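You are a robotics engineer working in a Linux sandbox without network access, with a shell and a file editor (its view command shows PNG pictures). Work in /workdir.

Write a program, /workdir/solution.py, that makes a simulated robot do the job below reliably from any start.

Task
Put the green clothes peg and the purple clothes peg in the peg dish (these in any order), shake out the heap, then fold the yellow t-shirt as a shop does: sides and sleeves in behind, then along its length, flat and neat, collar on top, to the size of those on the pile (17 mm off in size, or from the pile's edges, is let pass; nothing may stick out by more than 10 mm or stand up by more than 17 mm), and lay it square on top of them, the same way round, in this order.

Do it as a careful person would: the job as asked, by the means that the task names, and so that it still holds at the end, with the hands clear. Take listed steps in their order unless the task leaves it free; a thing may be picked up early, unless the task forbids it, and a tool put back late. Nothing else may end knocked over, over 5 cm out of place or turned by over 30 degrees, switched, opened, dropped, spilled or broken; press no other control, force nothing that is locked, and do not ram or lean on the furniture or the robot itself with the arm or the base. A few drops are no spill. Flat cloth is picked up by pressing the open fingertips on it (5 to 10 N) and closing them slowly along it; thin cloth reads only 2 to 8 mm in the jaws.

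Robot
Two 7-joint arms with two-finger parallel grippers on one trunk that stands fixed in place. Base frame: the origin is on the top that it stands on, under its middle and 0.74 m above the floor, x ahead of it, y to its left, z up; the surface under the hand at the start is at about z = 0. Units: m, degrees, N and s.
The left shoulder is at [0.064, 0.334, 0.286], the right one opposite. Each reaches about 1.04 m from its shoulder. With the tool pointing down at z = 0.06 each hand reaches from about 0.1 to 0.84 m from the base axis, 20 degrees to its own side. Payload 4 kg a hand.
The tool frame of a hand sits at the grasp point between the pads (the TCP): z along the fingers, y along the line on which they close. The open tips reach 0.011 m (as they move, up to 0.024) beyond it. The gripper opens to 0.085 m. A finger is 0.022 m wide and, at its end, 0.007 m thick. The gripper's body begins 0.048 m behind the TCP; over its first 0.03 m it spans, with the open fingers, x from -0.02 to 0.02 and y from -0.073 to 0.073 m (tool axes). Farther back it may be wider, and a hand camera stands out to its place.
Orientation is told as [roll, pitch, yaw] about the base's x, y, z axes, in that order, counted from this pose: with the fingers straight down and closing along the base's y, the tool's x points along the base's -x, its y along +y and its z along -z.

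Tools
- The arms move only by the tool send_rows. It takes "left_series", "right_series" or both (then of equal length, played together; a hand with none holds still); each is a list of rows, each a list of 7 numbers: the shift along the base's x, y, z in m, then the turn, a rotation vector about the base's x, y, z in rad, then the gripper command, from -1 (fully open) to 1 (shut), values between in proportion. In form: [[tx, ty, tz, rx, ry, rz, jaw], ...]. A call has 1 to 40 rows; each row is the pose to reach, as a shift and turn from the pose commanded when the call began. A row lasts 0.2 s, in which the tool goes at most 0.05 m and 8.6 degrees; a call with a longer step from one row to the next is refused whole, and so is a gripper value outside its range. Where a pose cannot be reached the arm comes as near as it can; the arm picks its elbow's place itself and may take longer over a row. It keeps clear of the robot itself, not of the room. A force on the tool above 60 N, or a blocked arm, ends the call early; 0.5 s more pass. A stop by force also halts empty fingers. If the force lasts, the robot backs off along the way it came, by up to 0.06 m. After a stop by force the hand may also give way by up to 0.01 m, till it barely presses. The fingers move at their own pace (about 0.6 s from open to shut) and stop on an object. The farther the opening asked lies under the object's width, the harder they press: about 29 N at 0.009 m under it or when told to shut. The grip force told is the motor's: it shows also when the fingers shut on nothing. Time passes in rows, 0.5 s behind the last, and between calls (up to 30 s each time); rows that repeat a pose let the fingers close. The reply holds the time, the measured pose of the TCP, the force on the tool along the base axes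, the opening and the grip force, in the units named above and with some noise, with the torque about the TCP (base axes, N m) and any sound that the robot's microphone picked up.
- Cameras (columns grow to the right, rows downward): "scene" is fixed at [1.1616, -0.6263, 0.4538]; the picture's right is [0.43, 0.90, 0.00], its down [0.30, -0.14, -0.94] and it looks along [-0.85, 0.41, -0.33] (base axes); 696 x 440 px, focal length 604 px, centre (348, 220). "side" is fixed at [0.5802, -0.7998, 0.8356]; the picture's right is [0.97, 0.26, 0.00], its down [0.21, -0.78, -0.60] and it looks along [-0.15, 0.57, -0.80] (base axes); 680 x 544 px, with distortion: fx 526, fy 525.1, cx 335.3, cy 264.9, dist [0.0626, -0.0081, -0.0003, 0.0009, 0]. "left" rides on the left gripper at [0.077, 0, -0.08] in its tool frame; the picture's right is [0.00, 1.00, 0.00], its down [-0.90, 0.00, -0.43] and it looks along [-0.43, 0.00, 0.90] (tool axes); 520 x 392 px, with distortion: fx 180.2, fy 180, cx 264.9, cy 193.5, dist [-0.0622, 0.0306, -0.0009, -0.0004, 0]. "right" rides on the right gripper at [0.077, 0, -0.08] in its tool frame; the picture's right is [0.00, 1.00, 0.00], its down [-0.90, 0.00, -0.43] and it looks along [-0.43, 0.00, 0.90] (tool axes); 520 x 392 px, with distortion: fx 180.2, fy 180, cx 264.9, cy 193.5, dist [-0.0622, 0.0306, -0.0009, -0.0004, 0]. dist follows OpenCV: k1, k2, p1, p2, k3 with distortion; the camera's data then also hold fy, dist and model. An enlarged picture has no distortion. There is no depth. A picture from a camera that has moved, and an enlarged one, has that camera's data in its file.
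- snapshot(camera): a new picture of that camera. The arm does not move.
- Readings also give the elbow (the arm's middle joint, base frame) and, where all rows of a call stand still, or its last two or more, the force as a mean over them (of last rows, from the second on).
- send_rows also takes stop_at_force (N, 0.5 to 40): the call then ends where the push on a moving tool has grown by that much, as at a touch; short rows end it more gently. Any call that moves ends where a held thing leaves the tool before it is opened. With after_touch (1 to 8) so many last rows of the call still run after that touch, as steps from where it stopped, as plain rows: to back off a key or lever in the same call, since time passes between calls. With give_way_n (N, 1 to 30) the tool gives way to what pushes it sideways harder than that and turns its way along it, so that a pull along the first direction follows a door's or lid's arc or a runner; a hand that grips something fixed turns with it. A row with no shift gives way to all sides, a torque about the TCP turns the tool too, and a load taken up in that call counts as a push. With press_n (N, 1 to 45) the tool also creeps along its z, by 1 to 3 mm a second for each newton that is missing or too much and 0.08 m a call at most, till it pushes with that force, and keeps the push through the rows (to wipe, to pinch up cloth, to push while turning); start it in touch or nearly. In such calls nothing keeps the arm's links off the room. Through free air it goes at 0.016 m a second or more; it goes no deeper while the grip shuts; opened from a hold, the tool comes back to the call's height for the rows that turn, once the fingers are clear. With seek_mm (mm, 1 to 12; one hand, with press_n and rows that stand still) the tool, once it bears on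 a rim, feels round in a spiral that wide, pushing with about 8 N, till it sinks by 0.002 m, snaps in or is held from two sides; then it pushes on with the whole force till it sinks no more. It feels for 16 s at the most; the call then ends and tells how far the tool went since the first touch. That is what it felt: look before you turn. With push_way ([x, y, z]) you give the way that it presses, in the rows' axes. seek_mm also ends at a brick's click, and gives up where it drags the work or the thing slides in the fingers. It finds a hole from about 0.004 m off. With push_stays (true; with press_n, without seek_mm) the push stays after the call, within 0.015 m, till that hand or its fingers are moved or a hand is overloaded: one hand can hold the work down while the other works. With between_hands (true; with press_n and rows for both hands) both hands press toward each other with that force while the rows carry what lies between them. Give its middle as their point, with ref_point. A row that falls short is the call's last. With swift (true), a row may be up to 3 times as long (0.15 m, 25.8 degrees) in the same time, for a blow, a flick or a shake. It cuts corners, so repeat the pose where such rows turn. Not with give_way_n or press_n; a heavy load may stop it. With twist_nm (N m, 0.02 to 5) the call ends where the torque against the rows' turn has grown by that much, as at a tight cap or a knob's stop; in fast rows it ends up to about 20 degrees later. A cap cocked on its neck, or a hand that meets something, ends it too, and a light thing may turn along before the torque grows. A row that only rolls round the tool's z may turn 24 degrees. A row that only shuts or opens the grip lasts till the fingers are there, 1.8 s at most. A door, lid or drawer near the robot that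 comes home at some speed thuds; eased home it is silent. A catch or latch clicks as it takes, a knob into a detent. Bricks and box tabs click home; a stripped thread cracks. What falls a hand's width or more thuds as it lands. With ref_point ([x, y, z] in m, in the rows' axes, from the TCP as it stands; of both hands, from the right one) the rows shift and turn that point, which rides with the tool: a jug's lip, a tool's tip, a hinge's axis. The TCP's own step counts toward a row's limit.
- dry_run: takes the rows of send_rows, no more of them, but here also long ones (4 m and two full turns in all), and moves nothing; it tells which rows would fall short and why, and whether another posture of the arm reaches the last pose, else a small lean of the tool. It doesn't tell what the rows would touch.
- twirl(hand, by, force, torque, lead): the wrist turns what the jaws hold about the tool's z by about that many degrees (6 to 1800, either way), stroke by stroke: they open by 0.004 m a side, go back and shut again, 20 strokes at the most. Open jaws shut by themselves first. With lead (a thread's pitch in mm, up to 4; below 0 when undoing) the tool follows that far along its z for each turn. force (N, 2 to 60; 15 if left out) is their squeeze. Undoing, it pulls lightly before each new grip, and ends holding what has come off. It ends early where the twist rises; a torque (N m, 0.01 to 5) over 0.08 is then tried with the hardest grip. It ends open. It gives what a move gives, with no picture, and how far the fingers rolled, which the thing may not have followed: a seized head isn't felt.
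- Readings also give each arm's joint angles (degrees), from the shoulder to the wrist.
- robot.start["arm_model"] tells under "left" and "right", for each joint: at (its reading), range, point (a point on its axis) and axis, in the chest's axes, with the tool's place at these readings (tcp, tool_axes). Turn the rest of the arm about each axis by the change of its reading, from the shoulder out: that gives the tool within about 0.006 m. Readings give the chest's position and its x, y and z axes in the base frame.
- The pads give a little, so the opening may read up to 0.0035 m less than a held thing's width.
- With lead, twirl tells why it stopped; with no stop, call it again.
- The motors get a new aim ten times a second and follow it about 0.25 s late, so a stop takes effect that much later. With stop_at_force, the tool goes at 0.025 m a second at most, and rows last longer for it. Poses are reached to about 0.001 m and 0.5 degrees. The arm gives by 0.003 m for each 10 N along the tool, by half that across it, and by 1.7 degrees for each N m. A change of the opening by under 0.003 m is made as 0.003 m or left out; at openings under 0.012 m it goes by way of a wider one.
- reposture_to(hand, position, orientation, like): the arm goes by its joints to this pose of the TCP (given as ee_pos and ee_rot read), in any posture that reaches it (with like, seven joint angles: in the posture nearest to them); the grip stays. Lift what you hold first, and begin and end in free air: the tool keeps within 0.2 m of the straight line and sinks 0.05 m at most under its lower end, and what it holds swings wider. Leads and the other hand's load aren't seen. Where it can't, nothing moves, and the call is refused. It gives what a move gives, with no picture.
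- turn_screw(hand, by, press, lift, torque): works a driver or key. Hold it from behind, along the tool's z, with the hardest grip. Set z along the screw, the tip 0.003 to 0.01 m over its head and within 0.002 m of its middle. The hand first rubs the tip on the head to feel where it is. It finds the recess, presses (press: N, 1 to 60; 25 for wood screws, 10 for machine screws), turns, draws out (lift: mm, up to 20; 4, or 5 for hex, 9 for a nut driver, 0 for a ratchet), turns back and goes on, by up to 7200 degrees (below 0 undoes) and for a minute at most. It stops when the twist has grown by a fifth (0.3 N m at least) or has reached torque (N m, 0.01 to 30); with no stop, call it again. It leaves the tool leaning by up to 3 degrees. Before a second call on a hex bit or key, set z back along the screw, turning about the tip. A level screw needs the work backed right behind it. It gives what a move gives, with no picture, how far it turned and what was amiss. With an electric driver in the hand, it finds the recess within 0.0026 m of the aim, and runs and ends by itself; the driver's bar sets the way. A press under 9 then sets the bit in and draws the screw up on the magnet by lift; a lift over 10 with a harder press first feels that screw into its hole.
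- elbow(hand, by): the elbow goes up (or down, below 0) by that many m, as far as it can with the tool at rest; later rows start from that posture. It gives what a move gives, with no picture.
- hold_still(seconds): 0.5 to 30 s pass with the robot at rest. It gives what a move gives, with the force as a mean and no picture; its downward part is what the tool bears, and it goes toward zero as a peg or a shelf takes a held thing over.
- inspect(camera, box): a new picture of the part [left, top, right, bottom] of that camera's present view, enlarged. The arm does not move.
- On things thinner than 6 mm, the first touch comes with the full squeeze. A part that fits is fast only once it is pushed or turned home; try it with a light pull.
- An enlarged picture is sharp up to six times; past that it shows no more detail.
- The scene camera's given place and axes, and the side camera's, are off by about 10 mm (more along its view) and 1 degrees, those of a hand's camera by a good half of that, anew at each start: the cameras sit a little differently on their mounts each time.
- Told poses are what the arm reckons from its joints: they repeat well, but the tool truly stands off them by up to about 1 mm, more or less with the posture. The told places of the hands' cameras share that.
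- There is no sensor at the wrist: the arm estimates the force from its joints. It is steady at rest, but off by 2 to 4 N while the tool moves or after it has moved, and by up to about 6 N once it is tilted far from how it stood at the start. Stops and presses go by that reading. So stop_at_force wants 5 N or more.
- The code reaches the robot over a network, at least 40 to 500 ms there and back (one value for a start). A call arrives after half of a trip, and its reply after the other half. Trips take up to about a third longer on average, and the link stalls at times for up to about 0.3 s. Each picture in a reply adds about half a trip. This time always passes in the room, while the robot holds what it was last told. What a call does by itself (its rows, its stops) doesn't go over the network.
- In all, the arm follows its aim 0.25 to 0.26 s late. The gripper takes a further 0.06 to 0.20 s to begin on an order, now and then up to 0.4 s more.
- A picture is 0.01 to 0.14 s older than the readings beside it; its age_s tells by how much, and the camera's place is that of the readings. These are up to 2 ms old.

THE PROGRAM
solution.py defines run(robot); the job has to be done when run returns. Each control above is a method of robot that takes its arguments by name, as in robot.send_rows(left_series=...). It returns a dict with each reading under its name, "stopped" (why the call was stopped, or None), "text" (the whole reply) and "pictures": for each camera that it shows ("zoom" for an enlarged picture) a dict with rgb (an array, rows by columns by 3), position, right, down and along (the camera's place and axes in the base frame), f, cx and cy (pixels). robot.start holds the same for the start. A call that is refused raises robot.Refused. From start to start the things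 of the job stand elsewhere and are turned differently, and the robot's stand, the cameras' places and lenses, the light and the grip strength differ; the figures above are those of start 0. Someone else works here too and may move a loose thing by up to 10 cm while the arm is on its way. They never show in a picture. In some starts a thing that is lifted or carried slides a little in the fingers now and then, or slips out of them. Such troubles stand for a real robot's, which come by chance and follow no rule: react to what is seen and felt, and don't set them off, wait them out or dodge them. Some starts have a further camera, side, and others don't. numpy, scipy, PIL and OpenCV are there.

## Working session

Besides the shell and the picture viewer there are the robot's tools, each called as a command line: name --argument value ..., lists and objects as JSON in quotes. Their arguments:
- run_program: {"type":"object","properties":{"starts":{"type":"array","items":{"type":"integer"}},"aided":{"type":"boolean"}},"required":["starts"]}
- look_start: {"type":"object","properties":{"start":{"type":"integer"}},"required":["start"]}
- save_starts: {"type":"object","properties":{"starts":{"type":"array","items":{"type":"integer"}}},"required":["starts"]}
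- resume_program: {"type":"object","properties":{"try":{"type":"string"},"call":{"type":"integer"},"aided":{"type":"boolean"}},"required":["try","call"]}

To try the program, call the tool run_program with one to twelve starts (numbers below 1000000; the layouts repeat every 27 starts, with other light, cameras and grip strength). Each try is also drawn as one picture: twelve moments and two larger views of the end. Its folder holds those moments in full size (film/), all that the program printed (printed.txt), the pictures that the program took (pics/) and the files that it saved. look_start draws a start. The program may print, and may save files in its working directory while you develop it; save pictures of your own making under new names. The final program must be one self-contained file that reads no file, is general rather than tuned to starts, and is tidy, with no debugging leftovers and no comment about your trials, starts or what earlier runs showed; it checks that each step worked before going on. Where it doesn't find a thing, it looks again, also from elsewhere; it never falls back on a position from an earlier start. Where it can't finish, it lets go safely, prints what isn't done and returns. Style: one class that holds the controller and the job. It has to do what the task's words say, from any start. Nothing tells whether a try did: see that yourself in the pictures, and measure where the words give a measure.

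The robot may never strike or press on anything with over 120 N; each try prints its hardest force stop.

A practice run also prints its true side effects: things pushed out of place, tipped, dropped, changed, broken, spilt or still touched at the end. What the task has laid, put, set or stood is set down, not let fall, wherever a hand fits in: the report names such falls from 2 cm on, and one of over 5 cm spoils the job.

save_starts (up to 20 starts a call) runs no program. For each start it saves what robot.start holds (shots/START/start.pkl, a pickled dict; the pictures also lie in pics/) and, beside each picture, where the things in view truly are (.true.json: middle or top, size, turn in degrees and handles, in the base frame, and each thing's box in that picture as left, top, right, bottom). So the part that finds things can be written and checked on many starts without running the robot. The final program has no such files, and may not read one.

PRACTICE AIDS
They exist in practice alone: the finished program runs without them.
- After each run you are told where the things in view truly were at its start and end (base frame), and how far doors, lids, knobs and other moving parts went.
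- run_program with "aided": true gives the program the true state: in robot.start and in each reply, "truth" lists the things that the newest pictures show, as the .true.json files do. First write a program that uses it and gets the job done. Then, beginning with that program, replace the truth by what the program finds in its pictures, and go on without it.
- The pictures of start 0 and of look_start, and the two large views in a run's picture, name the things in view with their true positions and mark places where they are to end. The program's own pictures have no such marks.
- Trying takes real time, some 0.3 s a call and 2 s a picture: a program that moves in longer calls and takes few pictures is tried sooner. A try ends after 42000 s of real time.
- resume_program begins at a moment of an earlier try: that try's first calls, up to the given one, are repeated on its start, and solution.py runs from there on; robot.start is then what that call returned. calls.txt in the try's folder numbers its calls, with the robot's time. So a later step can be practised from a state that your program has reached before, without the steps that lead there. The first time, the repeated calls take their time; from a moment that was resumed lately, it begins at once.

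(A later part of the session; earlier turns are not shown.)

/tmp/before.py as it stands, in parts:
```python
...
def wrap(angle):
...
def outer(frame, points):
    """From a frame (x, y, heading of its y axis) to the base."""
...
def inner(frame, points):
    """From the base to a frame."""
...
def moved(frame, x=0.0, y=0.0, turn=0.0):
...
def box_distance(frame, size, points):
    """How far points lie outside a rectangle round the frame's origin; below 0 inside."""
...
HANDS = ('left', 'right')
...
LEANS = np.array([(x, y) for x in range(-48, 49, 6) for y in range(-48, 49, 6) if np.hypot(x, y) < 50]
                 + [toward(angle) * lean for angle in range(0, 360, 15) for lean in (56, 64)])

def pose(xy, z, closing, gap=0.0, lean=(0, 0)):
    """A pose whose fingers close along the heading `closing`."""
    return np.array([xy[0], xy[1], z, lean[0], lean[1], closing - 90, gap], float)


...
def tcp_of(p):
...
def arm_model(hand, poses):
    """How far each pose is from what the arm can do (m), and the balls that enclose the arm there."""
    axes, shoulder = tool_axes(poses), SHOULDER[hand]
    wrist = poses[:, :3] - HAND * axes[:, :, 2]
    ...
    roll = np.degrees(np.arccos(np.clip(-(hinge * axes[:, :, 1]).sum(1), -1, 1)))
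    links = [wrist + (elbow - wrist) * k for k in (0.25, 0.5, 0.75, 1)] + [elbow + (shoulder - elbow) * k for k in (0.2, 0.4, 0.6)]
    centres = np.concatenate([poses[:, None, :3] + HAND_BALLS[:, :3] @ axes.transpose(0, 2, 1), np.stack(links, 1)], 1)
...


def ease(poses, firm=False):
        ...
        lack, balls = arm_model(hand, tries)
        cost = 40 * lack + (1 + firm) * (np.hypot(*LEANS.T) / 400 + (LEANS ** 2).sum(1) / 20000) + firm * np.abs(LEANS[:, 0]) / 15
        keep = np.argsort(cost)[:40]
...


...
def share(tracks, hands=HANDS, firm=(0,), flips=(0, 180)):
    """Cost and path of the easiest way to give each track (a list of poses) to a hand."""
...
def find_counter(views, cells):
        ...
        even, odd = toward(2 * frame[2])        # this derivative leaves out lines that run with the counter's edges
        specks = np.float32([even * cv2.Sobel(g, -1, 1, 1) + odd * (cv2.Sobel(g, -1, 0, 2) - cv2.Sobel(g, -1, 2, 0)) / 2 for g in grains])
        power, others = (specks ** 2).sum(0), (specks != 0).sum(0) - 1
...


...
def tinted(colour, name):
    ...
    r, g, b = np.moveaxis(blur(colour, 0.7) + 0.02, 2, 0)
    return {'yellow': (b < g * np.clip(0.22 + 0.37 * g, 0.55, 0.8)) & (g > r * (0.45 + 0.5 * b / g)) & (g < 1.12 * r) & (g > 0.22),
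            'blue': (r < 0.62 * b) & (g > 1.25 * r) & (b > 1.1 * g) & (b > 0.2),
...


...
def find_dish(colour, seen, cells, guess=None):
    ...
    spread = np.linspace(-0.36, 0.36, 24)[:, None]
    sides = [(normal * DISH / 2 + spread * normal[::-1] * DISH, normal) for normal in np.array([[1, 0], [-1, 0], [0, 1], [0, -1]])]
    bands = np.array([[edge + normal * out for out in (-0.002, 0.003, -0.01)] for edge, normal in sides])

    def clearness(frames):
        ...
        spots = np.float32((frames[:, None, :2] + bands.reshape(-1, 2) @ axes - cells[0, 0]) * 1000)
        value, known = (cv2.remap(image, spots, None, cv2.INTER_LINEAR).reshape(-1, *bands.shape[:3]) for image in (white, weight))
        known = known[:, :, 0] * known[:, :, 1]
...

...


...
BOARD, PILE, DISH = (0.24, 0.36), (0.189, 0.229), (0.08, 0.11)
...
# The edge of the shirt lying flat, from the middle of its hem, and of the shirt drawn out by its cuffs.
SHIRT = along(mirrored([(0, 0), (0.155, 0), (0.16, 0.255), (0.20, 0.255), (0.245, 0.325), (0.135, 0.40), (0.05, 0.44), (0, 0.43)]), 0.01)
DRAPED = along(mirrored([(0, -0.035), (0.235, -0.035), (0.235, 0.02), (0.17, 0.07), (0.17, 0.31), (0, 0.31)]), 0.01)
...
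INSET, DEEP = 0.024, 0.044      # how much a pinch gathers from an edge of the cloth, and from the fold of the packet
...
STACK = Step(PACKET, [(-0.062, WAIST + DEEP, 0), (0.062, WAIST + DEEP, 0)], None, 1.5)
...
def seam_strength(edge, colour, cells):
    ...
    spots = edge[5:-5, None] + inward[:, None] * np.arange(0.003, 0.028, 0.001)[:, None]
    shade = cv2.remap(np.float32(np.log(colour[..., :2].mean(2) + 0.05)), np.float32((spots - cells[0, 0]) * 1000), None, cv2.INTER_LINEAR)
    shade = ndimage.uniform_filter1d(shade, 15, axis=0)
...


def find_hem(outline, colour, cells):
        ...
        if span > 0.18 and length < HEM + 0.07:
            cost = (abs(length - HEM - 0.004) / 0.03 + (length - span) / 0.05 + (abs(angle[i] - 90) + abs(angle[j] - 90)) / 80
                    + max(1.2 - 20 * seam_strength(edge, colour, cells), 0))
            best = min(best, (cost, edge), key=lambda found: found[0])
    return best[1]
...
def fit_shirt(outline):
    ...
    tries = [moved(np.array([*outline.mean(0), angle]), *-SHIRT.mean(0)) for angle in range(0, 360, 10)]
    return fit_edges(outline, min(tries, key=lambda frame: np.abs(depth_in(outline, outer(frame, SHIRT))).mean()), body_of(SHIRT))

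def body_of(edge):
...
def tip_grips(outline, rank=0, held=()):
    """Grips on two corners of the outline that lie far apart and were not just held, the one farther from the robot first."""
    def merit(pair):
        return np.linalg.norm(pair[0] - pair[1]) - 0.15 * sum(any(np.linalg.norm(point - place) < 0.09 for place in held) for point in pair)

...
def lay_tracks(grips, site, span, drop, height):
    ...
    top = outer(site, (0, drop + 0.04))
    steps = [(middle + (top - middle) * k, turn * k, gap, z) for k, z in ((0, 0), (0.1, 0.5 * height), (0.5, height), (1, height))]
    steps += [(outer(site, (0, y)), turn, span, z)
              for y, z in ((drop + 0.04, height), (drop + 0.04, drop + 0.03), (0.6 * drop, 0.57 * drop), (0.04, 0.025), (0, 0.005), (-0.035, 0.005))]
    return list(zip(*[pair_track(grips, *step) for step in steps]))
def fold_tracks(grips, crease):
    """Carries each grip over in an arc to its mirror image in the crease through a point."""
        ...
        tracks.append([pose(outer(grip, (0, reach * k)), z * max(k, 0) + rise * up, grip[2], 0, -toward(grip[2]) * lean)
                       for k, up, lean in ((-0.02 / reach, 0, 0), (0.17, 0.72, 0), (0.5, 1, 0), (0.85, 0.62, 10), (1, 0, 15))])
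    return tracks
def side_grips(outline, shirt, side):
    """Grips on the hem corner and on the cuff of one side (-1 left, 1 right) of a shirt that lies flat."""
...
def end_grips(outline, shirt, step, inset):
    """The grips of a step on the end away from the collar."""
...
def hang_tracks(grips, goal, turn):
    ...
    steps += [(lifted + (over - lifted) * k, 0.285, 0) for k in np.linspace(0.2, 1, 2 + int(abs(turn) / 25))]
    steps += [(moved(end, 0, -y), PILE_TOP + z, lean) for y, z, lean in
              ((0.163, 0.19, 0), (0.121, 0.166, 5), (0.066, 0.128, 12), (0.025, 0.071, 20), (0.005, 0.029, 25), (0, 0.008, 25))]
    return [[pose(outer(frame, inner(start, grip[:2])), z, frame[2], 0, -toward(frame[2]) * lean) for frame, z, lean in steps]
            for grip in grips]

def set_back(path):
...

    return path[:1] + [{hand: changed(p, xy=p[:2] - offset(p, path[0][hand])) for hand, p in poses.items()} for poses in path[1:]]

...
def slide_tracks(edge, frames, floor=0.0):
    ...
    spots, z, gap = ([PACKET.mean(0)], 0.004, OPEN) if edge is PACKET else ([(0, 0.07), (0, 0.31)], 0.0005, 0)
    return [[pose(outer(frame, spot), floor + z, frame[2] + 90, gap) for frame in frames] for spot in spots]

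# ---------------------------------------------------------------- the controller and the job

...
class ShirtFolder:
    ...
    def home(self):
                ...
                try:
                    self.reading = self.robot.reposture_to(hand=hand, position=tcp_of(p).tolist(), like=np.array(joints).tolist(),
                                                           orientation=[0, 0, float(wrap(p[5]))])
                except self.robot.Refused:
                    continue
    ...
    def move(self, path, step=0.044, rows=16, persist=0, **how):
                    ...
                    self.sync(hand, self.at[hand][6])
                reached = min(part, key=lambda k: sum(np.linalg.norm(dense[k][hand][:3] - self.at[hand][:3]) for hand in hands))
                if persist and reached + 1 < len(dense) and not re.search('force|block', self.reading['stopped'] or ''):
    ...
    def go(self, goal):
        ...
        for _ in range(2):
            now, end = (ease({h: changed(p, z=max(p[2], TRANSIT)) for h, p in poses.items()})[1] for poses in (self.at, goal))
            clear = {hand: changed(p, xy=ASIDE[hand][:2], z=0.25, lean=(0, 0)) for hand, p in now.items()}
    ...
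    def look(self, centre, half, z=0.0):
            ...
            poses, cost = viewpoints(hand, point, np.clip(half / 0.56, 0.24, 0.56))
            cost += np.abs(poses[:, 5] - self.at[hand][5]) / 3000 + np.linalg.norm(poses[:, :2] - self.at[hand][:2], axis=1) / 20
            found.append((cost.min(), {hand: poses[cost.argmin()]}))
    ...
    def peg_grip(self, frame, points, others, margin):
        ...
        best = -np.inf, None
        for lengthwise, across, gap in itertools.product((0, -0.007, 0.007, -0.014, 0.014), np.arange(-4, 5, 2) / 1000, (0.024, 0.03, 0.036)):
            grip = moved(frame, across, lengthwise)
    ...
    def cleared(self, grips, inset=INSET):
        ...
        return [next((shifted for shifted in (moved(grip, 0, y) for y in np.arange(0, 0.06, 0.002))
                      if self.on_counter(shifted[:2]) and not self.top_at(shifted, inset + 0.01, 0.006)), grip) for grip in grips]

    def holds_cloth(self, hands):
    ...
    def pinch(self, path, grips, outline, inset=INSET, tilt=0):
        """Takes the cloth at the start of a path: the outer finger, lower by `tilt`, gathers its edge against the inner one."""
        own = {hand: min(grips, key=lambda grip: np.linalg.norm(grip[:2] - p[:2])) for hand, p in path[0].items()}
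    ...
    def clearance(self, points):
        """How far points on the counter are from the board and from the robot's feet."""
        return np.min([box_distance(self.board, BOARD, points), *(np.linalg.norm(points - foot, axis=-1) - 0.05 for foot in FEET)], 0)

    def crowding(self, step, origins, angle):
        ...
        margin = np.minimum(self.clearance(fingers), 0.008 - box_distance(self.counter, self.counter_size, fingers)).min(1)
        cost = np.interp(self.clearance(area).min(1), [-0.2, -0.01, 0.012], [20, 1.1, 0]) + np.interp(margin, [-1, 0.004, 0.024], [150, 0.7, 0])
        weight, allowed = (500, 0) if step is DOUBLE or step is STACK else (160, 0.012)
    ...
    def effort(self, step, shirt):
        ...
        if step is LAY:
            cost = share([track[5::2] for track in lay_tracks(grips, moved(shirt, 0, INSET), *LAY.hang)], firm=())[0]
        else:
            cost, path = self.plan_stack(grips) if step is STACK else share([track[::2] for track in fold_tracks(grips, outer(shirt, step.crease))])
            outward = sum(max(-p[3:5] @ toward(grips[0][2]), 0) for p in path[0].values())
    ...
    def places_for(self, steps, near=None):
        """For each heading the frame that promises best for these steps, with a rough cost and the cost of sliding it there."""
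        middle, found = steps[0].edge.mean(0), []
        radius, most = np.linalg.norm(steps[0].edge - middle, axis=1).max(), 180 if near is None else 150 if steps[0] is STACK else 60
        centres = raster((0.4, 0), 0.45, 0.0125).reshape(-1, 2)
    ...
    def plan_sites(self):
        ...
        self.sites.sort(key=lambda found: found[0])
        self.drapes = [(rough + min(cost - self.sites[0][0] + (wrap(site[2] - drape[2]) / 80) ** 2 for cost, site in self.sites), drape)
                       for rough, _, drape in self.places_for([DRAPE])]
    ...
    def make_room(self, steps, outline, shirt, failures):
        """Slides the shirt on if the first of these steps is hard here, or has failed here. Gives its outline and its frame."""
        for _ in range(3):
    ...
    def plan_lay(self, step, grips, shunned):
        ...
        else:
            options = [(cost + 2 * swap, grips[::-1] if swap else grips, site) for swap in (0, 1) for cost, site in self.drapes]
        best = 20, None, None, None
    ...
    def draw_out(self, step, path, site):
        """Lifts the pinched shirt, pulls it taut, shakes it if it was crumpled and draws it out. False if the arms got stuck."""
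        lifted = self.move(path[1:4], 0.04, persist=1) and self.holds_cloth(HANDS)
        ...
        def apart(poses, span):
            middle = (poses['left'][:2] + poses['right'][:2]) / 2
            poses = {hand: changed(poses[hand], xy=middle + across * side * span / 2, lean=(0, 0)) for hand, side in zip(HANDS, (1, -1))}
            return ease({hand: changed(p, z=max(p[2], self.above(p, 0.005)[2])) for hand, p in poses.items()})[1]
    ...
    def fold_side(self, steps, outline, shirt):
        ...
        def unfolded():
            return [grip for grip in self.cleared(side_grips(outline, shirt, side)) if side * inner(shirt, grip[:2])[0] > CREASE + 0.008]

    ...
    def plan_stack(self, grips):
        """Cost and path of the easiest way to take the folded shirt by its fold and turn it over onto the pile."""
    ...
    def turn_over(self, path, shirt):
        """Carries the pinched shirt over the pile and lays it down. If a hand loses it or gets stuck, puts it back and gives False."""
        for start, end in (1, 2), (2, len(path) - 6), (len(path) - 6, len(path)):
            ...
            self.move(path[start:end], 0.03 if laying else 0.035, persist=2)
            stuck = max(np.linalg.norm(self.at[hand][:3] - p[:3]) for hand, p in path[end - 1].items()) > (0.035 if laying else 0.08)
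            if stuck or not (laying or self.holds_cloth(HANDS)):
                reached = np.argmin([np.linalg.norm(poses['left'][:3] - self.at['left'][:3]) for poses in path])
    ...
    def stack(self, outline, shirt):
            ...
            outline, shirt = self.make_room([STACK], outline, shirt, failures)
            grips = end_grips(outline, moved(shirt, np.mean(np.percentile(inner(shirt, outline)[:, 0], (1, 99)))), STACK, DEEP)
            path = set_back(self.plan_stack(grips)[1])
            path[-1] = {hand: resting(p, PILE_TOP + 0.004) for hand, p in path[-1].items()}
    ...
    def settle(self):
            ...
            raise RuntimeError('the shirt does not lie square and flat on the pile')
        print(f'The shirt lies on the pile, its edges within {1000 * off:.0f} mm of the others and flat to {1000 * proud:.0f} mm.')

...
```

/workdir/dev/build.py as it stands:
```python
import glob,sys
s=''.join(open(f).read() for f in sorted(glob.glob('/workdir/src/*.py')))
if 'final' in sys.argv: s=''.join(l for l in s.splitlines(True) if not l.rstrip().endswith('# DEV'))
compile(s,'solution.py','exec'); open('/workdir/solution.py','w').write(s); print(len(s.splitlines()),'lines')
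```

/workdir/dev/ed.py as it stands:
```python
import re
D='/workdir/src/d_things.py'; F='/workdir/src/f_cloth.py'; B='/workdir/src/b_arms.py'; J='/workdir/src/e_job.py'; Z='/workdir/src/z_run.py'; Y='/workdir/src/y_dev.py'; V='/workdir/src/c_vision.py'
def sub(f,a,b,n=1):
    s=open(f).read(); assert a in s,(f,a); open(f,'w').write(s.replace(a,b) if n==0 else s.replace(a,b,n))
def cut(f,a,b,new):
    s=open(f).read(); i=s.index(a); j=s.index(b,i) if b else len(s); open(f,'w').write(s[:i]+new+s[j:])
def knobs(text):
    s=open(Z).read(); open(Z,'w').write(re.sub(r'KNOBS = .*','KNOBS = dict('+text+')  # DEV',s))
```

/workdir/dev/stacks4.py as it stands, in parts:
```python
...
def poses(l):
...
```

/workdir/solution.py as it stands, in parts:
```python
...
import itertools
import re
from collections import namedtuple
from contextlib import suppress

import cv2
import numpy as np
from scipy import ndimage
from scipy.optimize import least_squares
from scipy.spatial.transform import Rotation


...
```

```bash
cd /workdir/dev && python3 - <<'E'
from ed import *
def brk(f, before, after):
    """break the line between `before` and `after`, aligned with the innermost open bracket"""
    s=open(f).read(); key=before+' '+after; assert s.count(key)==1,(key,s.count(key))
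    i=s.index(key)+len(before)
    # find innermost open bracket looking backwards
    depth=0; j=i-1
    while True:
        c=s[j]
        if c in ')]}': depth+=1
        elif c in '([{':
            if depth==0: break
            depth-=1
        j-=1
    col=j-(s.rfind('\n',0,j)+1)+1
    assert i-j<400
    open(f,'w').write(s[:i]+'\n'+' '*col+s[i+1:])
sub(B,"links = [wrist + (elbow - wrist) * k for k in (0.25, 0.5, 0.75, 1)] + [elbow + (shoulder - elbow) * k for k in (0.2, 0.4, 0.6)]","links = ([wrist + (elbow - wrist) * k for k in (0.25, 0.5, 0.75, 1)] + [elbow + (shoulder - elbow) * k for k in (0.2, 0.4, 0.6)])")
brk(B,"(0.25, 0.5, 0.75, 1)]","+ [elbow")
brk(B,"- 54),","0.012 -")
sub(B,"cost = 40 * lack + (1 + firm) * (np.hypot(*LEANS.T) / 400 + (LEANS ** 2).sum(1) / 20000) + firm * np.abs(LEANS[:, 0]) / 15","cost = (40 * lack + (1 + firm) * (np.hypot(*LEANS.T) / 400 + (LEANS ** 2).sum(1) / 20000) + firm * np.abs(LEANS[:, 0]) / 15)")
brk(B,"/ 20000)","+ firm")
brk(V,"cv2.Sobel(g, -1, 2, 0)) / 2","for g in grains")
sub(V,"'yellow': (b < g * np.clip(0.22 + 0.37 * g, 0.55, 0.8)) & (g > r * (0.45 + 0.5 * b / g)) & (g < 1.12 * r) & (g > 0.22),","'yellow': ((b < g * np.clip(0.22 + 0.37 * g, 0.55, 0.8)) & (g > r * (0.45 + 0.5 * b / g)) & (g < 1.12 * r) & (g > 0.22)),")
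brk(V,"0.5 * b / g))","& (g < 1.12")
brk(V,"* DISH, normal)","for normal in")
brk(V,"*bands.shape[:3])","for image in")
brk(D,"(0.20, 0.255),","(0.245")
brk(D,"+ 0.05)),","np.float32((spots")
sub(D,"""(length - span) / 0.05 + (abs(angle[i] - 90) + abs(angle[j] - 90)) / 80
""","""(length - span) / 0.05
                    + (abs(angle[i] - 90) + abs(angle[j] - 90)) / 80
""")
brk(D,"outer(frame, SHIRT))).mean()),","body_of(SHIRT))")
sub(D,"Grips on two corners of the outline that lie far apart and were not just held, the one farther from the robot first.","Grips on two corners that lie far apart and were not just held, the one farther from the robot first.")
brk(D,"for place in held)","for point in pair")
brk(D,"turn * k, gap, z)","for k, z in")
brk(D,"(0.6 * drop, 0.57 * drop),","(0.04, 0.025)")
brk(D,"(0.17, 0.72, 0), (0.5, 1, 0),","(0.85")
sub(D,"""for y, z, lean in
              ((0.163, 0.19, 0), (0.121, 0.166, 5), (0.066, 0.128, 12), (0.025""","""
              for y, z, lean in ((0.163, 0.19, 0), (0.121, 0.166, 5), (0.066, 0.128, 12),
                                 (0.025""".replace("\n              for","\n              for",1))
sub(D,"PILE_TOP + z, lean) \n","PILE_TOP + z, lean)\n")
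sub(D,"""* lean) for frame, z, lean in steps]
            for grip in grips]""","""* lean)
             for frame, z, lean in steps] for grip in grips]""")
brk(D,"for hand, p in poses.items()}","for poses in path[1:]]")
sub(J,"""position=tcp_of(p).tolist(), like=np.array(joints).tolist(),
                                                           orientation=[0, 0, float(wrap(p[5]))])""","""position=tcp_of(p).tolist(),
                                                           like=np.array(joints).tolist(),
                                                           orientation=[0, 0, float(wrap(p[5]))])""")
brk(J,"self.at[hand][:3])","for hand in hands))")
brk(J,"for h, p in poses.items()})[1]","for poses in (self.at, goal)")
sub(J,"cost += np.abs(poses[:, 5] - self.at[hand][5]) / 3000 + np.linalg.norm(poses[:, :2] - self.at[hand][:2], axis=1) / 20","cost += (np.abs(poses[:, 5] - self.at[hand][5]) / 3000 + np.linalg.norm(poses[:, :2] - self.at[hand][:2], axis=1) / 20)")
brk(J,"/ 3000","+ np.linalg")
brk(J,"np.arange(-4, 5, 2) / 1000,","(0.024, 0.03")
sub(F,"""inset + 0.01, 0.006)), grip) for grip in grips]""","""inset + 0.01, 0.006)), grip)
                for grip in grips]""")
sub(F,"Takes the cloth at the start of a path: the outer finger, lower by `tilt`, gathers its edge against the inner one.","Takes the cloth at a path's start: the outer finger, lower by `tilt`, gathers its edge against the inner.")
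brk(F,"[box_distance(self.board, BOARD, points),","*(np.linalg")
sub(F,"cost = np.interp(self.clearance(area).min(1), [-0.2, -0.01, 0.012], [20, 1.1, 0]) + np.interp(margin, [-1, 0.004, 0.024], [150, 0.7, 0])","cost = (np.interp(self.clearance(area).min(1), [-0.2, -0.01, 0.012], [20, 1.1, 0]) + np.interp(margin, [-1, 0.004, 0.024], [150, 0.7, 0]))")
brk(F,"[20, 1.1, 0])","+ np.interp")
sub(F,"cost, path = self.plan_stack(grips) if step is STACK else share([track[::2] for track in fold_tracks(grips, outer(shirt, step.crease))])","cost, path = (self.plan_stack(grips) if step is STACK else share([track[::2] for track in fold_tracks(grips, outer(shirt, step.crease))]))")
brk(F,"if step is STACK else","share([track")
sub(F,"For each heading the frame that promises best for these steps, with a rough cost and the cost of sliding it there.","For each heading the frame that promises best for these steps, with a rough cost and that of sliding there.")
sub(F,"radius, most = np.linalg.norm(steps[0].edge - middle, axis=1).max(), 180 if near is None else 150 if steps[0] is STACK else 60","radius = np.linalg.norm(steps[0].edge - middle, axis=1).max()\n        most = 180 if near is None else 150 if steps[0] is STACK else 60")
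brk(F,"/ 80) ** 2","for cost, site in self.sites), drape)")
sub(F,"Slides the shirt on if the first of these steps is hard here, or has failed here. Gives its outline and its frame.","Slides the shirt on if the first of these steps is hard or has failed here. Gives its outline and frame.")
brk(F,"if swap else grips, site)","for swap in")
sub(F,"Lifts the pinched shirt, pulls it taut, shakes it if it was crumpled and draws it out. False if the arms got stuck.","Lifts the pinched shirt, pulls it taut, shakes it if crumpled and draws it out. False if the arms got stuck.")
brk(F,"lean=(0, 0))","for hand, side in zip(HANDS, (1, -1))}")
brk(F,"side_grips(outline, shirt, side))","if side * inner")
sub(F,"Carries the pinched shirt over the pile and lays it down. If a hand loses it or gets stuck, puts it back and gives False.","Lays the pinched shirt on the pile. If a hand loses it or gets stuck, puts it back and gives False.")
sub(F,"""            stuck = max(np.linalg.norm(self.at[hand][:3] - p[:3]) for hand, p in path[end - 1].items()) > (0.035 if laying else 0.08)
            if stuck or not""","""            behind = max(np.linalg.norm(self.at[hand][:3] - p[:3]) for hand, p in path[end - 1].items())
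            if behind > (0.035 if laying else 0.08) or not""")
sub(F,"""            grips = end_grips(outline, moved(shirt, np.mean(np.percentile(inner(shirt, outline)[:, 0], (1, 99)))), STACK, DEEP)
""","""            middle = np.mean(np.percentile(inner(shirt, outline)[:, 0], (1, 99)))
            grips = end_grips(outline, moved(shirt, middle), STACK, DEEP)
""")
sub(F,"""its edges within {1000 * off:.0f} mm of the others and flat""","""its edges within {1000 * off:.0f} mm of the others '
              f'and flat""")
sub(D,"""for frame in frames] for spot in spots]
""","""for frame in frames] for spot in spots]

""")
E
cd .. && python3 dev/build.py final && python3 - <<'E'
import ast, difflib
a,b=(ast.unparse(ast.parse(open(f).read())).split('\n') for f in ('/tmp/before.py','/workdir/solution.py'))
print('\n'.join(l[:200] for l in difflib.unified_diff(a,b,lineterm='',n=0) if not l.startswith('@@')))
L=open('/workdir/solution.py').read().split('\n'); print(max(map(len,L)), [l for l in L if l!=l.rstrip()])
E
diff /tmp/before.py solution.py | grep '^>' | cut -c3- | head -120
```

```text
1592 lines
--- 
+++ 
-    """Grips on two corners of the outline that lie far apart and were not just held, the one farther from the robot first."""
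+    """Grips on two corners that lie far apart and were not just held, the one farther from the robot first."""
-        """Takes the cloth at the start of a path: the outer finger, lower by `tilt`, gathers its edge against the inner one."""
+        """Takes the cloth at a path's start: the outer finger, lower by `tilt`, gathers its edge against the inner."""
-        """For each heading the frame that promises best for these steps, with a rough cost and the cost of sliding it there."""
+        """For each heading the frame that promises best for these steps, with a rough cost and that of sliding there."""
-        radius, most = (np.linalg.norm(steps[0].edge - middle, axis=1).max(), 180 if near is None else 150 if steps[0] is STACK else 60)
+        radius = np.linalg.norm(steps[0].edge - middle, axis=1).max()
+        most = 180 if near is None else 150 if steps[0] is STACK else 60
-        """Slides the shirt on if the first of these steps is hard here, or has failed here. Gives its outline and its frame."""
+        """Slides the shirt on if the first of these steps is hard or has failed here. Gives its outline and frame."""
-        """Lifts the pinched shirt, pulls it taut, shakes it if it was crumpled and draws it out. False if the arms got stuck."""
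+        """Lifts the pinched shirt, pulls it taut, shakes it if crumpled and draws it out. False if the arms got stuck."""
-        """Carries the pinched shirt over the pile and lays it down. If a hand loses it or gets stuck, puts it back and gives False."""
+        """Lays the pinched shirt on the pile. If a hand loses it or gets stuck, puts it back and gives False."""
-            stuck = max((np.linalg.norm(self.at[hand][:3] - p[:3]) for hand, p in path[end - 1].items())) > (0.035 if laying else 0.08)
-            if stuck or not (laying or self.holds_cloth(HANDS)):
+            behind = max((np.linalg.norm(self.at[hand][:3] - p[:3]) for hand, p in path[end - 1].items()))
+            if behind > (0.035 if laying else 0.08) or not (laying or self.holds_cloth(HANDS)):
-            grips = end_grips(outline, moved(shirt, np.mean(np.percentile(inner(shirt, outline)[:, 0], (1, 99)))), STACK, DEEP)
+            middle = np.mean(np.percentile(inner(shirt, outline)[:, 0], (1, 99)))
+            grips = end_grips(outline, moved(shirt, middle), STACK, DEEP)
125 []
    links = ([wrist + (elbow - wrist) * k for k in (0.25, 0.5, 0.75, 1)]
             + [elbow + (shoulder - elbow) * k for k in (0.2, 0.4, 0.6)])
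                     0.002 * (roll - 160), 0.002 * (np.hypot(*poses[:, 3:5].T) - 54),
                     0.012 - (centres[:, 1:, 2] - radii[1:]).min(1)])
        cost = (40 * lack + (1 + firm) * (np.hypot(*LEANS.T) / 400 + (LEANS ** 2).sum(1) / 20000)
                + firm * np.abs(LEANS[:, 0]) / 15)
        specks = np.float32([even * cv2.Sobel(g, -1, 1, 1) + odd * (cv2.Sobel(g, -1, 0, 2) - cv2.Sobel(g, -1, 2, 0)) / 2
                             for g in grains])
    return {'yellow': ((b < g * np.clip(0.22 + 0.37 * g, 0.55, 0.8)) & (g > r * (0.45 + 0.5 * b / g))
                       & (g < 1.12 * r) & (g > 0.22)),
    sides = [(normal * DISH / 2 + spread * normal[::-1] * DISH, normal)
             for normal in np.array([[1, 0], [-1, 0], [0, 1], [0, -1]])]
        value, known = (cv2.remap(image, spots, None, cv2.INTER_LINEAR).reshape(-1, *bands.shape[:3])
                        for image in (white, weight))
SHIRT = along(mirrored([(0, 0), (0.155, 0), (0.16, 0.255), (0.20, 0.255),
                        (0.245, 0.325), (0.135, 0.40), (0.05, 0.44), (0, 0.43)]), 0.01)
    shade = cv2.remap(np.float32(np.log(colour[..., :2].mean(2) + 0.05)),
                      np.float32((spots - cells[0, 0]) * 1000), None, cv2.INTER_LINEAR)
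            cost = (abs(length - HEM - 0.004) / 0.03 + (length - span) / 0.05
                    + (abs(angle[i] - 90) + abs(angle[j] - 90)) / 80
    return fit_edges(outline, min(tries, key=lambda frame: np.abs(depth_in(outline, outer(frame, SHIRT))).mean()),
                     body_of(SHIRT))
    """Grips on two corners that lie far apart and were not just held, the one farther from the robot first."""
        return np.linalg.norm(pair[0] - pair[1]) - 0.15 * sum(any(np.linalg.norm(point - place) < 0.09 for place in held)
                                                              for point in pair)
    steps = [(middle + (top - middle) * k, turn * k, gap, z)
             for k, z in ((0, 0), (0.1, 0.5 * height), (0.5, height), (1, height))]
              for y, z in ((drop + 0.04, height), (drop + 0.04, drop + 0.03), (0.6 * drop, 0.57 * drop),
                           (0.04, 0.025), (0, 0.005), (-0.035, 0.005))]
                       for k, up, lean in ((-0.02 / reach, 0, 0), (0.17, 0.72, 0), (0.5, 1, 0),
                                           (0.85, 0.62, 10), (1, 0, 15))])
    steps += [(moved(end, 0, -y), PILE_TOP + z, lean)
              for y, z, lean in ((0.163, 0.19, 0), (0.121, 0.166, 5), (0.066, 0.128, 12),
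                                 (0.025, 0.071, 20), (0.005, 0.029, 25), (0, 0.008, 25))]
    return [[pose(outer(frame, inner(start, grip[:2])), z, frame[2], 0, -toward(frame[2]) * lean)
             for frame, z, lean in steps] for grip in grips]
    return path[:1] + [{hand: changed(p, xy=p[:2] - offset(p, path[0][hand])) for hand, p in poses.items()}
                       for poses in path[1:]]

                    self.reading = self.robot.reposture_to(hand=hand, position=tcp_of(p).tolist(),
                                                           like=np.array(joints).tolist(),
                reached = min(part, key=lambda k: sum(np.linalg.norm(dense[k][hand][:3] - self.at[hand][:3])
                                                      for hand in hands))
            now, end = (ease({h: changed(p, z=max(p[2], TRANSIT)) for h, p in poses.items()})[1]
                        for poses in (self.at, goal))
            cost += (np.abs(poses[:, 5] - self.at[hand][5]) / 3000
                     + np.linalg.norm(poses[:, :2] - self.at[hand][:2], axis=1) / 20)
        for lengthwise, across, gap in itertools.product((0, -0.007, 0.007, -0.014, 0.014), np.arange(-4, 5, 2) / 1000,
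                                                         (0.024, 0.03, 0.036)):
                      if self.on_counter(shifted[:2]) and not self.top_at(shifted, inset + 0.01, 0.006)), grip)
                for grip in grips]
        """Takes the cloth at a path's start: the outer finger, lower by `tilt`, gathers its edge against the inner."""
        return np.min([box_distance(self.board, BOARD, points),
                       *(np.linalg.norm(points - foot, axis=-1) - 0.05 for foot in FEET)], 0)
        cost = (np.interp(self.clearance(area).min(1), [-0.2, -0.01, 0.012], [20, 1.1, 0])
                + np.interp(margin, [-1, 0.004, 0.024], [150, 0.7, 0]))
            cost, path = (self.plan_stack(grips) if step is STACK else
                          share([track[::2] for track in fold_tracks(grips, outer(shirt, step.crease))]))
        """For each heading the frame that promises best for these steps, with a rough cost and that of sliding there."""
        radius = np.linalg.norm(steps[0].edge - middle, axis=1).max()
        most = 180 if near is None else 150 if steps[0] is STACK else 60
        self.drapes = [(rough + min(cost - self.sites[0][0] + (wrap(site[2] - drape[2]) / 80) ** 2
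                                    for cost, site in self.sites), drape)
        """Slides the shirt on if the first of these steps is hard or has failed here. Gives its outline and frame."""
            options = [(cost + 2 * swap, grips[::-1] if swap else grips, site)
                       for swap in (0, 1) for cost, site in self.drapes]
        """Lifts the pinched shirt, pulls it taut, shakes it if crumpled and draws it out. False if the arms got stuck."""
            poses = {hand: changed(poses[hand], xy=middle + across * side * span / 2, lean=(0, 0))
                     for hand, side in zip(HANDS, (1, -1))}
            return [grip for grip in self.cleared(side_grips(outline, shirt, side))
                    if side * inner(shirt, grip[:2])[0] > CREASE + 0.008]
        """Lays the pinched shirt on the pile. If a hand loses it or gets stuck, puts it back and gives False."""
            behind = max(np.linalg.norm(self.at[hand][:3] - p[:3]) for hand, p in path[end - 1].items())
            if behind > (0.035 if laying else 0.08) or not (laying or self.holds_cloth(HANDS)):
            middle = np.mean(np.percentile(inner(shirt, outline)[:, 0], (1, 99)))
            grips = end_grips(outline, moved(shirt, middle), STACK, DEEP)
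        print(f'The shirt lies on the pile, its edges within {1000 * off:.0f} mm of the others '
              f'and flat to {1000 * proud:.0f} mm.')
```

```bash
cd /workdir && python3 dev/build.py && cd dev && sed -n 1,25p mock.py | cut -c1-200 && (timeout 550 python3 mock.py 2 25 2>&1 | tail -30 | cut -c1-200)
```

```text
1675 lines
"""whole cloth flow on a kinematic stand-in with ideal outlines"""
from layouts import *
from fake import Fake
import io
HEAP=np.array([(-.014,-.02),(0.01,-.022),(.03,.0),(.04,-.07),(.12,-.075),(.16,-.06),(.17,-.012),(.218,-.01),(.214,.03),(.20,.07),(.16,.06),(.12,.11),(.06,.09),(.01,.04),(-.012,.02),(-.014,-.02)])
def clipx(P,lo,hi): return np.c_[np.clip(P[:,0],lo,hi),P[:,1]]
def ol(P,j):
    cells=raster(P.mean(0),.45,.001); m=np.zeros(cells.shape[:2],'u1'); cv2.fillPoly(m,[np.int32((P-cells[0,0])*1000)],1); return outline_of(largest((m>0)&j.on_counter(cells,-.012)),cells)
class Mock(ShirtFolder):
    def dev_start(s): s.variant=0; s.notes=[]; s.polys=[]; s.worst=0
    def say(s,*a): s.notes.append(a)
    def say_move(s,hands,short,n): pass
    def move(s,path,*a,**k):
        full=[dict(s.at)]
        for p in path: full.append({**full[-1],**p})
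        e=strain(full).max()
        if e>0.018:
            import inspect; D=between(full); A={h:arm_model(h,np.array([d[h] for d in D])) for h in HANDS}; o=overlap(A['left'][1],A['right'][1]); q=(A['left'][0]+A['right'][0]+o).argmax()
            s.notes.append(('STRAIN',inspect.stack()[1].function,'%d/%d l%.0f r%.0f o%.0f'%(q,len(D),A['left'][0][q]*1e3,A['right'][0][q]*1e3,o[q]*1e3)))
            if os.environ.get('V'): print(s.notes[-1],D[q])
        return super().move(path,*a,**k)
    def keep(s): pass
    def dev_shot(s,*a): pass
    def dev_frame(s,*a): pass
    def dev_stereo(s,*a): pass
multiprocessing.pool.RemoteTraceback: 
"""
Traceback (most recent call last):
  File "/workdir/dev/mock.py", line 69, in work
    if a[0]=='packet': out.append('Z %.1f'%a[3])
                                           ~^^^
IndexError: tuple index out of range
"""

The above exception was the direct cause of the following exception:

Traceback (most recent call last):
  File "/workdir/dev/mock.py", line 77, in <module>
    show(Pool(2).map(work,ns,1),min(5,len(ns)),1.3)
         ~~~~~~~~~~~^^^^^^^^^^^
IndexError: tuple index out of range
The shirt lies on the pile, its edges within 0 mm of the others and flat to 0 mm.
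The shirt lies on the pile, its edges within 0 mm of the others and flat to 0 mm.
```

```bash
cd /workdir && sed -i "s/if a\[0\]=='packet': out.append('Z %.1f'%a\[3\])/if a[0]=='packet': out.append('Z')/" dev/mock.py && python3 dev/build.py final && cp -r src src_025 && cp solution.py dev/final_025.py && python3 -c "
import solution, random
random.seed(5)
print([27*random.randrange(30,30000)+r for r in (26,23,3,8,19,1, 25,21,6,2,15,12)])" && tail -60 solution.py
```

```text
1592 lines
[551933, 226823, 657075, 318014, 704341, 611659, 745333, 655419, 577671, 469748, 26475, 744294]
        if off > 0.021 or proud > 0.017:
            raise RuntimeError('the shirt does not lie square and flat on the pile')
        print(f'The shirt lies on the pile, its edges within {1000 * off:.0f} mm of the others '
              f'and flat to {1000 * proud:.0f} mm.')


    # ------------------------------------------------------------ the job

    def fold_shirt(self):
        """Takes the shirt from however it lies to the top of the pile."""
        self.plan_sites()
        outline, shirt = self.spread()
        steps = min((steps_from(first) for first in (-1, 1)), key=lambda steps: self.total_effort(steps[:2], shirt))
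        outline, shirt = self.fold_side(steps, outline, shirt)
        outline, shirt = self.fold_side(steps[1:], outline, shirt)
        outline, shirt = self.fold_length(outline, shirt)
        self.stack(outline, shirt)
        self.settle()

    def tidy_shirt(self):
        """Folds the shirt onto the pile, from the beginning again if it gets out of shape."""
        self.find('blue', 0.24, PILE_TOP, self.measure_pile)
        for tries_left in 2, 1, 0:
            try:
                return self.fold_shirt()
            except (RuntimeError, ValueError, IndexError) as trouble:
                if not tries_left:
                    raise
                print(f'Beginning the shirt again: {trouble}.')
                self.withdraw()

    def withdraw(self):
        """Sets down whatever a hand still holds and takes both hands clear."""
        for hand in HANDS:
            if self.at[hand][6] < 0.001 and self.holds_cloth([hand]):
                self.move([{hand: self.above(self.at[hand], 0.004)}], stop_at_force=8)
                self.move([self.shifted([hand], gap=0.03)] * 3)
        self.go(REST)

    def run(self):
        todo = ['putting the pegs in the dish', 'folding the shirt onto the pile', 'taking the hands clear']
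        try:
            self.home()
            self.survey()
            self.find('blue', 0.24, PILE_TOP, self.measure_pile)
            for step in self.tidy_pegs, self.tidy_shirt, self.withdraw:
                step()
                todo.pop(0)
        except Exception as trouble:
            with suppress(RuntimeError):
                self.withdraw()
                todo.pop()
            if todo:
                print(f'Not done: {"; ".join(todo)} ({trouble}).')




def run(robot):
    ShirtFolder(robot).run()
```

```bash
cd /workdir && cat dev/build.py
```

```text
import glob,sys
s=''.join(open(f).read() for f in sorted(glob.glob('/workdir/src/*.py')))
if 'final' in sys.argv: s=''.join(l for l in s.splitlines(True) if not l.rstrip().endswith('# DEV'))
compile(s,'solution.py','exec'); open('/workdir/solution.py','w').write(s); print(len(s.splitlines()),'lines')
```

```bash
cd /workdir && python3 - <<'E'
s=open('dev/build.py').read()
s=s.replace("compile(s,","import re\nif 'final' in sys.argv: s=re.sub(r'\\n{3,}(?=    )','\\n\\n',re.sub(r'\\n{4,}','\\n\\n\\n',s))\ncompile(s,")
open('dev/build.py','w').write(s)
E
python3 dev/build.py final && cp solution.py dev/final_025.py && tail -8 solution.py && grep -n -B3 -A2 "# ---" solution.py | grep -c . && grep -n "#" solution.py | grep -v "# ---" | cut -c1-170
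```

```text
1588 lines
                self.withdraw()
                todo.pop()
            if todo:
                print(f'Not done: {"; ".join(todo)} ({trouble}).')


def run(robot):
    ShirtFolder(robot).run()
118
62:# A pose is [fingertip x, y, z, lean toward x, lean toward y, yaw, opening], in m and degrees.
68:LENS = np.array([0.077, 0, -0.091])     # a hand's camera, in tool axes from the open fingertips
69:# Balls (x, y, z, radius) that enclose a hand, in tool axes from the fingertips, and the trunk.
76:ELBOW = len(HAND_BALLS) + 3     # the elbow's place among the balls of an arm
366:        even, odd = toward(2 * frame[2])        # this derivative leaves out lines that run with the counter's edges
470:BOARD_UNDER_PILE = (-0.002, -0.049, -1.4)       # the board's frame in that of the pile on its end
472:FEET = np.array([[0, 0], [0.06, 0.33], [0.06, -0.33]])      # where the robot stands on the counter
485:# The edge of the shirt lying flat, from the middle of its hem, and of the shirt drawn out by its cuffs.
490:CREASE, WAIST = 0.088, 0.226    # the sides are folded in at x = -CREASE and CREASE, the hem is folded up at y = WAIST
492:THICK = 0.031                   # where the folded shirt is thicker than this, it is patted down
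493:# Where the open hand is put to pat the folded shirt down on its most layered parts, from its middle.
495:INSET, DEEP = 0.024, 0.044      # how much a pinch gathers from an edge of the cloth, and from the fold of the packet
503:# A step of the work, in the shirt's frame: the shirt's edge, the two grips (x, y, heading into the cloth),
504:# a point of the crease if it is a fold, the planner's cost for it where it is easy, and, if the shirt is drawn
505:# out on the counter, how far apart the hands are, how far it hangs down from them and how high they lift it.
725:TRANSIT = 0.14      # fingertip height at which a hand passes over everything
726:SLIDE = 1.2         # the effort from which the shirt is rather slid to a better place
734:        self.at = {}                                # the pose last commanded, by hand
735:        self.fix, self.grey = {}, {}                # by hand: its camera's correction and the counter's colour in it
737:        self.places = {}                            # where the shirt, the pile and the pegs were last seen
738:        self.sites, self.drapes = [], []            # costs and frames of places to fold the shirt, and to first lay it out
917:        if 'yellow' in self.places:     # the counter goes on behind the shirt
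1195:        if step is DRAPE:   # the doubled chest weighs enough to pull the shirt off the counter
1198:        if step.hang:       # the hands pass along two lines, which have to keep away from the robot's feet
```

run_program --starts '[551933,226823,657075,318014,704341,611659]'

```text
start 551933: the program ran to its end; ended at 654 s after 292 calls; force stops 0; side effects: none; picture: runs/025_start551933/film.png
truly, at the start (base frame, m): green clothes peg middle [0.252, -0.296, 0.018], turned 133.0 degrees; peg dish top [0.422, -0.315, 0.016], turned 169.0 degrees; purple clothes peg middle [0.322, -0.296, 0.021], turned -11.0 degrees; yellow t-shirt middle [0.297, 0.238, 0.032], its own corners (two of the hem, then the upper outer ends) [[0.313, 0.16, 0.001], [0.295, 0.23, 0.001], [0.388, 0.3, 0.001], [0.229, 0.173, 0.001]], the middle of its top edge [0.308, 0.324, 0.005], 21% lying open; peg dish middle [0.422, -0.315, 0.027], turned -11.0 degrees; folded blue t-shirt middle [0.402, -0.127, 0.043], turned -10.0 degrees; laundry board middle [0.39, -0.177, 0.006], turned -11.0 degrees; folded red t-shirt middle [0.408, -0.12, 0.022], turned -12.0 degrees
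truly, at the end (base frame, m): green clothes peg middle [0.423, -0.294, 0.022], turned 56.0 degrees; peg dish top [0.422, -0.313, 0.016], turned 169.0 degrees; purple clothes peg middle [0.418, -0.326, 0.025], turned -101.0 degrees; yellow t-shirt middle [0.391, -0.139, 0.065], its own corners (two of the hem, then the upper outer ends) [[0.362, -0.043, 0.058], [0.444, -0.072, 0.055], [0.358, -0.093, 0.067], [0.448, -0.123, 0.065]], the middle of its top edge [0.404, -0.013, 0.055], 29% lying open; peg dish middle [0.422, -0.313, 0.027], turned -11.0 degrees; folded blue t-shirt middle [0.402, -0.127, 0.043], turned -10.0 degrees; laundry board middle [0.39, -0.177, 0.006], turned -11.0 degrees; folded red t-shirt middle [0.408, -0.12, 0.022], turned -12.0 degrees
The shirt lies on the pile, its edges within 10 mm of the others and flat to 5 mm.

start 226823: the program ran to its end; ended at 493 s after 265 calls; force stops 0; side effects: none; picture: runs/025_start226823/film.png
truly, at the start (base frame, m): green clothes peg middle [0.378, -0.307, 0.021], turned 0.0 degrees; peg dish top [0.53, -0.307, 0.016], turned 180.0 degrees; purple clothes peg middle [0.428, -0.307, 0.021], turned 0.0 degrees; yellow t-shirt middle [0.428, 0.243, 0.032], its own corners (two of the hem, then the upper outer ends) [[0.425, 0.163, 0.001], [0.424, 0.236, 0.001], [0.531, 0.283, 0.001], [0.346, 0.195, 0.001]], the middle of its top edge [0.459, 0.324, 0.005], 21% lying open; folded blue t-shirt middle [0.476, -0.126, 0.043], turned 0.0 degrees; folded red t-shirt middle [0.475, -0.118, 0.022], turned -1.0 degrees; laundry board middle [0.474, -0.177, 0.006], turned 0.0 degrees; peg dish middle [0.53, -0.307, 0.027], turned 0.0 degrees
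truly, at the end (base frame, m): green clothes peg middle [0.53, -0.323, 0.025], turned -87.0 degrees; peg dish top [0.53, -0.306, 0.016], turned 180.0 degrees; purple clothes peg middle [0.529, -0.291, 0.025], turned -90.0 degrees; yellow t-shirt middle [0.484, -0.137, 0.064], its own corners (two of the hem, then the upper outer ends) [[0.428, -0.048, 0.055], [0.553, -0.046, 0.055], [0.443, -0.089, 0.058], [0.529, -0.107, 0.065]], the middle of its top edge [0.483, -0.012, 0.055], 29% lying open; peg dish middle [0.53, -0.306, 0.027], turned 0.0 degrees; folded blue t-shirt middle [0.476, -0.126, 0.043], turned 0.0 degrees; laundry board middle [0.474, -0.177, 0.006], turned 0.0 degrees; folded red t-shirt middle [0.475, -0.118, 0.022], turned -1.0 degrees
The shirt lies on the pile, its edges within 7 mm of the others and flat to 5 mm.

start 657075: the program ran to its end; ended at 485 s after 249 calls; force stops 0; side effects: none; picture: runs/025_start657075/film.png
truly, at the start (base frame, m): green clothes peg middle [0.506, -0.321, 0.021], turned 22.0 degrees; peg dish top [0.648, -0.265, 0.016], turned -158.0 degrees; purple clothes peg middle [0.553, -0.302, 0.021], turned 22.0 degrees; yellow t-shirt middle [0.557, 0.213, 0.032], its own corners (two of the hem, then the upper outer ends) [[0.589, 0.141, 0.001], [0.556, 0.206, 0.001], [0.633, 0.294, 0.001], [0.504, 0.135, 0.001]], the middle of its top edge [0.549, 0.3, 0.005], 21% lying open; folded blue t-shirt middle [0.53, -0.116, 0.043], turned 22.0 degrees; laundry board middle [0.547, -0.165, 0.006], turned 22.0 degrees; folded red t-shirt middle [0.527, -0.11, 0.022], turned 21.0 degrees; peg dish middle [0.648, -0.265, 0.027], turned 22.0 degrees
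truly, at the end (base frame, m): green clothes peg middle [0.652, -0.281, 0.025], turned 112.0 degrees; peg dish top [0.647, -0.265, 0.016], turned -159.0 degrees; purple clothes peg middle [0.642, -0.252, 0.025], turned 111.0 degrees; yellow t-shirt middle [0.537, -0.142, 0.065], its own corners (two of the hem, then the upper outer ends) [[0.471, -0.059, 0.056], [0.561, -0.046, 0.055], [0.478, -0.134, 0.069], [0.589, -0.105, 0.064]], the middle of its top edge [0.488, -0.026, 0.055], 27% lying open; folded blue t-shirt middle [0.53, -0.116, 0.043], turned 22.0 degrees; laundry board middle [0.547, -0.165, 0.006], turned 22.0 degrees; folded red t-shirt middle [0.527, -0.11, 0.022], turned 21.0 degrees; peg dish middle [0.647, -0.265, 0.027], turned 21.0 degrees
The shirt lies on the pile, its edges within 8 mm of the others and flat to 6 mm.

start 318014: the program ran to its end; ended at 586 s after 263 calls; force stops 0; side effects: none; picture: runs/025_start318014/film.png
truly, at the start (base frame, m): green clothes peg middle [0.604, 0.275, 0.021], turned 37.0 degrees; peg dish top [0.727, 0.353, 0.016], turned 42.0 degrees; purple clothes peg middle [0.644, 0.305, 0.021], turned 37.0 degrees; yellow t-shirt middle [0.251, 0.692, 0.032], its own corners (two of the hem, then the upper outer ends) [[0.32, 0.653, 0.001], [0.255, 0.686, 0.001], [0.263, 0.802, 0.001], [0.256, 0.598, 0.001]], the middle of its top edge [0.193, 0.757, 0.005], 21% lying open; folded blue t-shirt middle [0.573, 0.479, 0.043], turned 37.0 degrees; folded red t-shirt middle [0.573, 0.488, 0.022], turned 36.0 degrees; laundry board middle [0.602, 0.436, 0.006], turned 37.0 degrees
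truly, at the end (base frame, m): green clothes peg middle [0.74, 0.341, 0.025], turned 127.0 degrees; peg dish top [0.725, 0.355, 0.016], turned 42.0 degrees; purple clothes peg middle [0.716, 0.367, 0.025], turned 132.0 degrees; yellow t-shirt middle [0.58, 0.466, 0.066], its own corners (two of the hem, then the upper outer ends) [[0.489, 0.503, 0.055], [0.587, 0.572, 0.057], [0.513, 0.487, 0.071], [0.596, 0.48, 0.058]], the middle of its top edge [0.504, 0.561, 0.055], 29% lying open; folded blue t-shirt middle [0.574, 0.479, 0.043], turned 37.0 degrees; folded red t-shirt middle [0.573, 0.488, 0.022], turned 36.0 degrees; laundry board middle [0.602, 0.436, 0.006], turned 37.0 degrees
The shirt lies on the pile, its edges within 6 mm of the others and flat to 8 mm.

start 704341: the program ran to its end; ended at 532 s after 240 calls; force stops 0; side effects: none; picture: runs/025_start704341/film.png
truly, at the start (base frame, m): green clothes peg middle [0.097, -0.573, 0.021], turned -55.0 degrees; peg dish top [0.184, -0.698, 0.016], turned 125.0 degrees; purple clothes peg middle [0.136, -0.623, 0.018], turned 98.0 degrees; yellow t-shirt middle [0.577, -0.284, 0.032], its own corners (two of the hem, then the upper outer ends) [[0.543, -0.356, 0.001], [0.57, -0.288, 0.001], [0.687, -0.286, 0.001], [0.483, -0.296, 0.001]], the middle of its top edge [0.636, -0.22, 0.005], 20% lying open; peg dish middle [0.184, -0.698, 0.027], turned -55.0 degrees; laundry board middle [0.258, -0.577, 0.006], turned -55.0 degrees; folded blue t-shirt middle [0.302, -0.55, 0.043], turned -55.0 degrees; folded red t-shirt middle [0.311, -0.549, 0.022], turned -56.0 degrees
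truly, at the end (base frame, m): green clothes peg middle [0.198, -0.688, 0.025], turned 34.0 degrees; peg dish top [0.179, -0.701, 0.016], turned 125.0 degrees; purple clothes peg middle [0.166, -0.707, 0.022], turned 85.0 degrees; yellow t-shirt middle [0.293, -0.556, 0.065], its own corners (two of the hem, then the upper outer ends) [[0.343, -0.466, 0.055], [0.388, -0.538, 0.062], [0.308, -0.496, 0.072], [0.337, -0.592, 0.063]], the middle of its top edge [0.396, -0.484, 0.055], 28% lying open; folded blue t-shirt middle [0.302, -0.55, 0.043], turned -55.0 degrees; folded red t-shirt middle [0.311, -0.549, 0.022], turned -56.0 degrees
The shirt lies on the pile, its edges within 7 mm of the others and flat to 5 mm.

start 611659: the program ran to its end; ended at 469 s after 244 calls; force stops 0; side effects: none; picture: runs/025_start611659/film.png
truly, at the start (base frame, m): green clothes peg middle [0.4, -0.325, 0.021], turned 0.0 degrees; peg dish top [0.552, -0.325, 0.016], turned -180.0 degrees; purple clothes peg middle [0.45, -0.325, 0.021], turned 0.0 degrees; yellow t-shirt middle [0.504, 0.26, 0.032], its own corners (two of the hem, then the upper outer ends) [[0.48, 0.184, 0.001], [0.499, 0.255, 0.001], [0.614, 0.271, 0.001], [0.413, 0.236, 0.001]], the middle of its top edge [0.556, 0.33, 0.005], 21% lying open; folded blue t-shirt middle [0.497, -0.144, 0.043], turned 1.0 degrees; peg dish middle [0.552, -0.325, 0.027], turned 0.0 degrees; laundry board middle [0.495, -0.195, 0.006], turned 0.0 degrees; folded red t-shirt middle [0.495, -0.136, 0.022], turned -1.0 degrees
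truly, at the end (base frame, m): green clothes peg middle [0.549, -0.339, 0.025], turned -88.0 degrees; peg dish top [0.552, -0.323, 0.016], turned 179.0 degrees; purple clothes peg middle [0.551, -0.308, 0.025], turned 89.0 degrees; yellow t-shirt middle [0.494, -0.165, 0.066], its own corners (two of the hem, then the upper outer ends) [[0.449, -0.081, 0.057], [0.538, -0.08, 0.058], [0.467, -0.128, 0.077], [0.535, -0.15, 0.063]], the middle of its top edge [0.49, -0.04, 0.055], 29% lying open; folded blue t-shirt middle [0.497, -0.144, 0.043], turned 1.0 degrees; peg dish middle [0.552, -0.323, 0.027], turned -1.0 degrees; laundry board middle [0.495, -0.195, 0.006], turned 0.0 degrees; folded red t-shirt middle [0.495, -0.136, 0.022], turned -1.0 degrees
The shirt lies on the pile, its edges within 7 mm of the others and flat to 7 mm.
```

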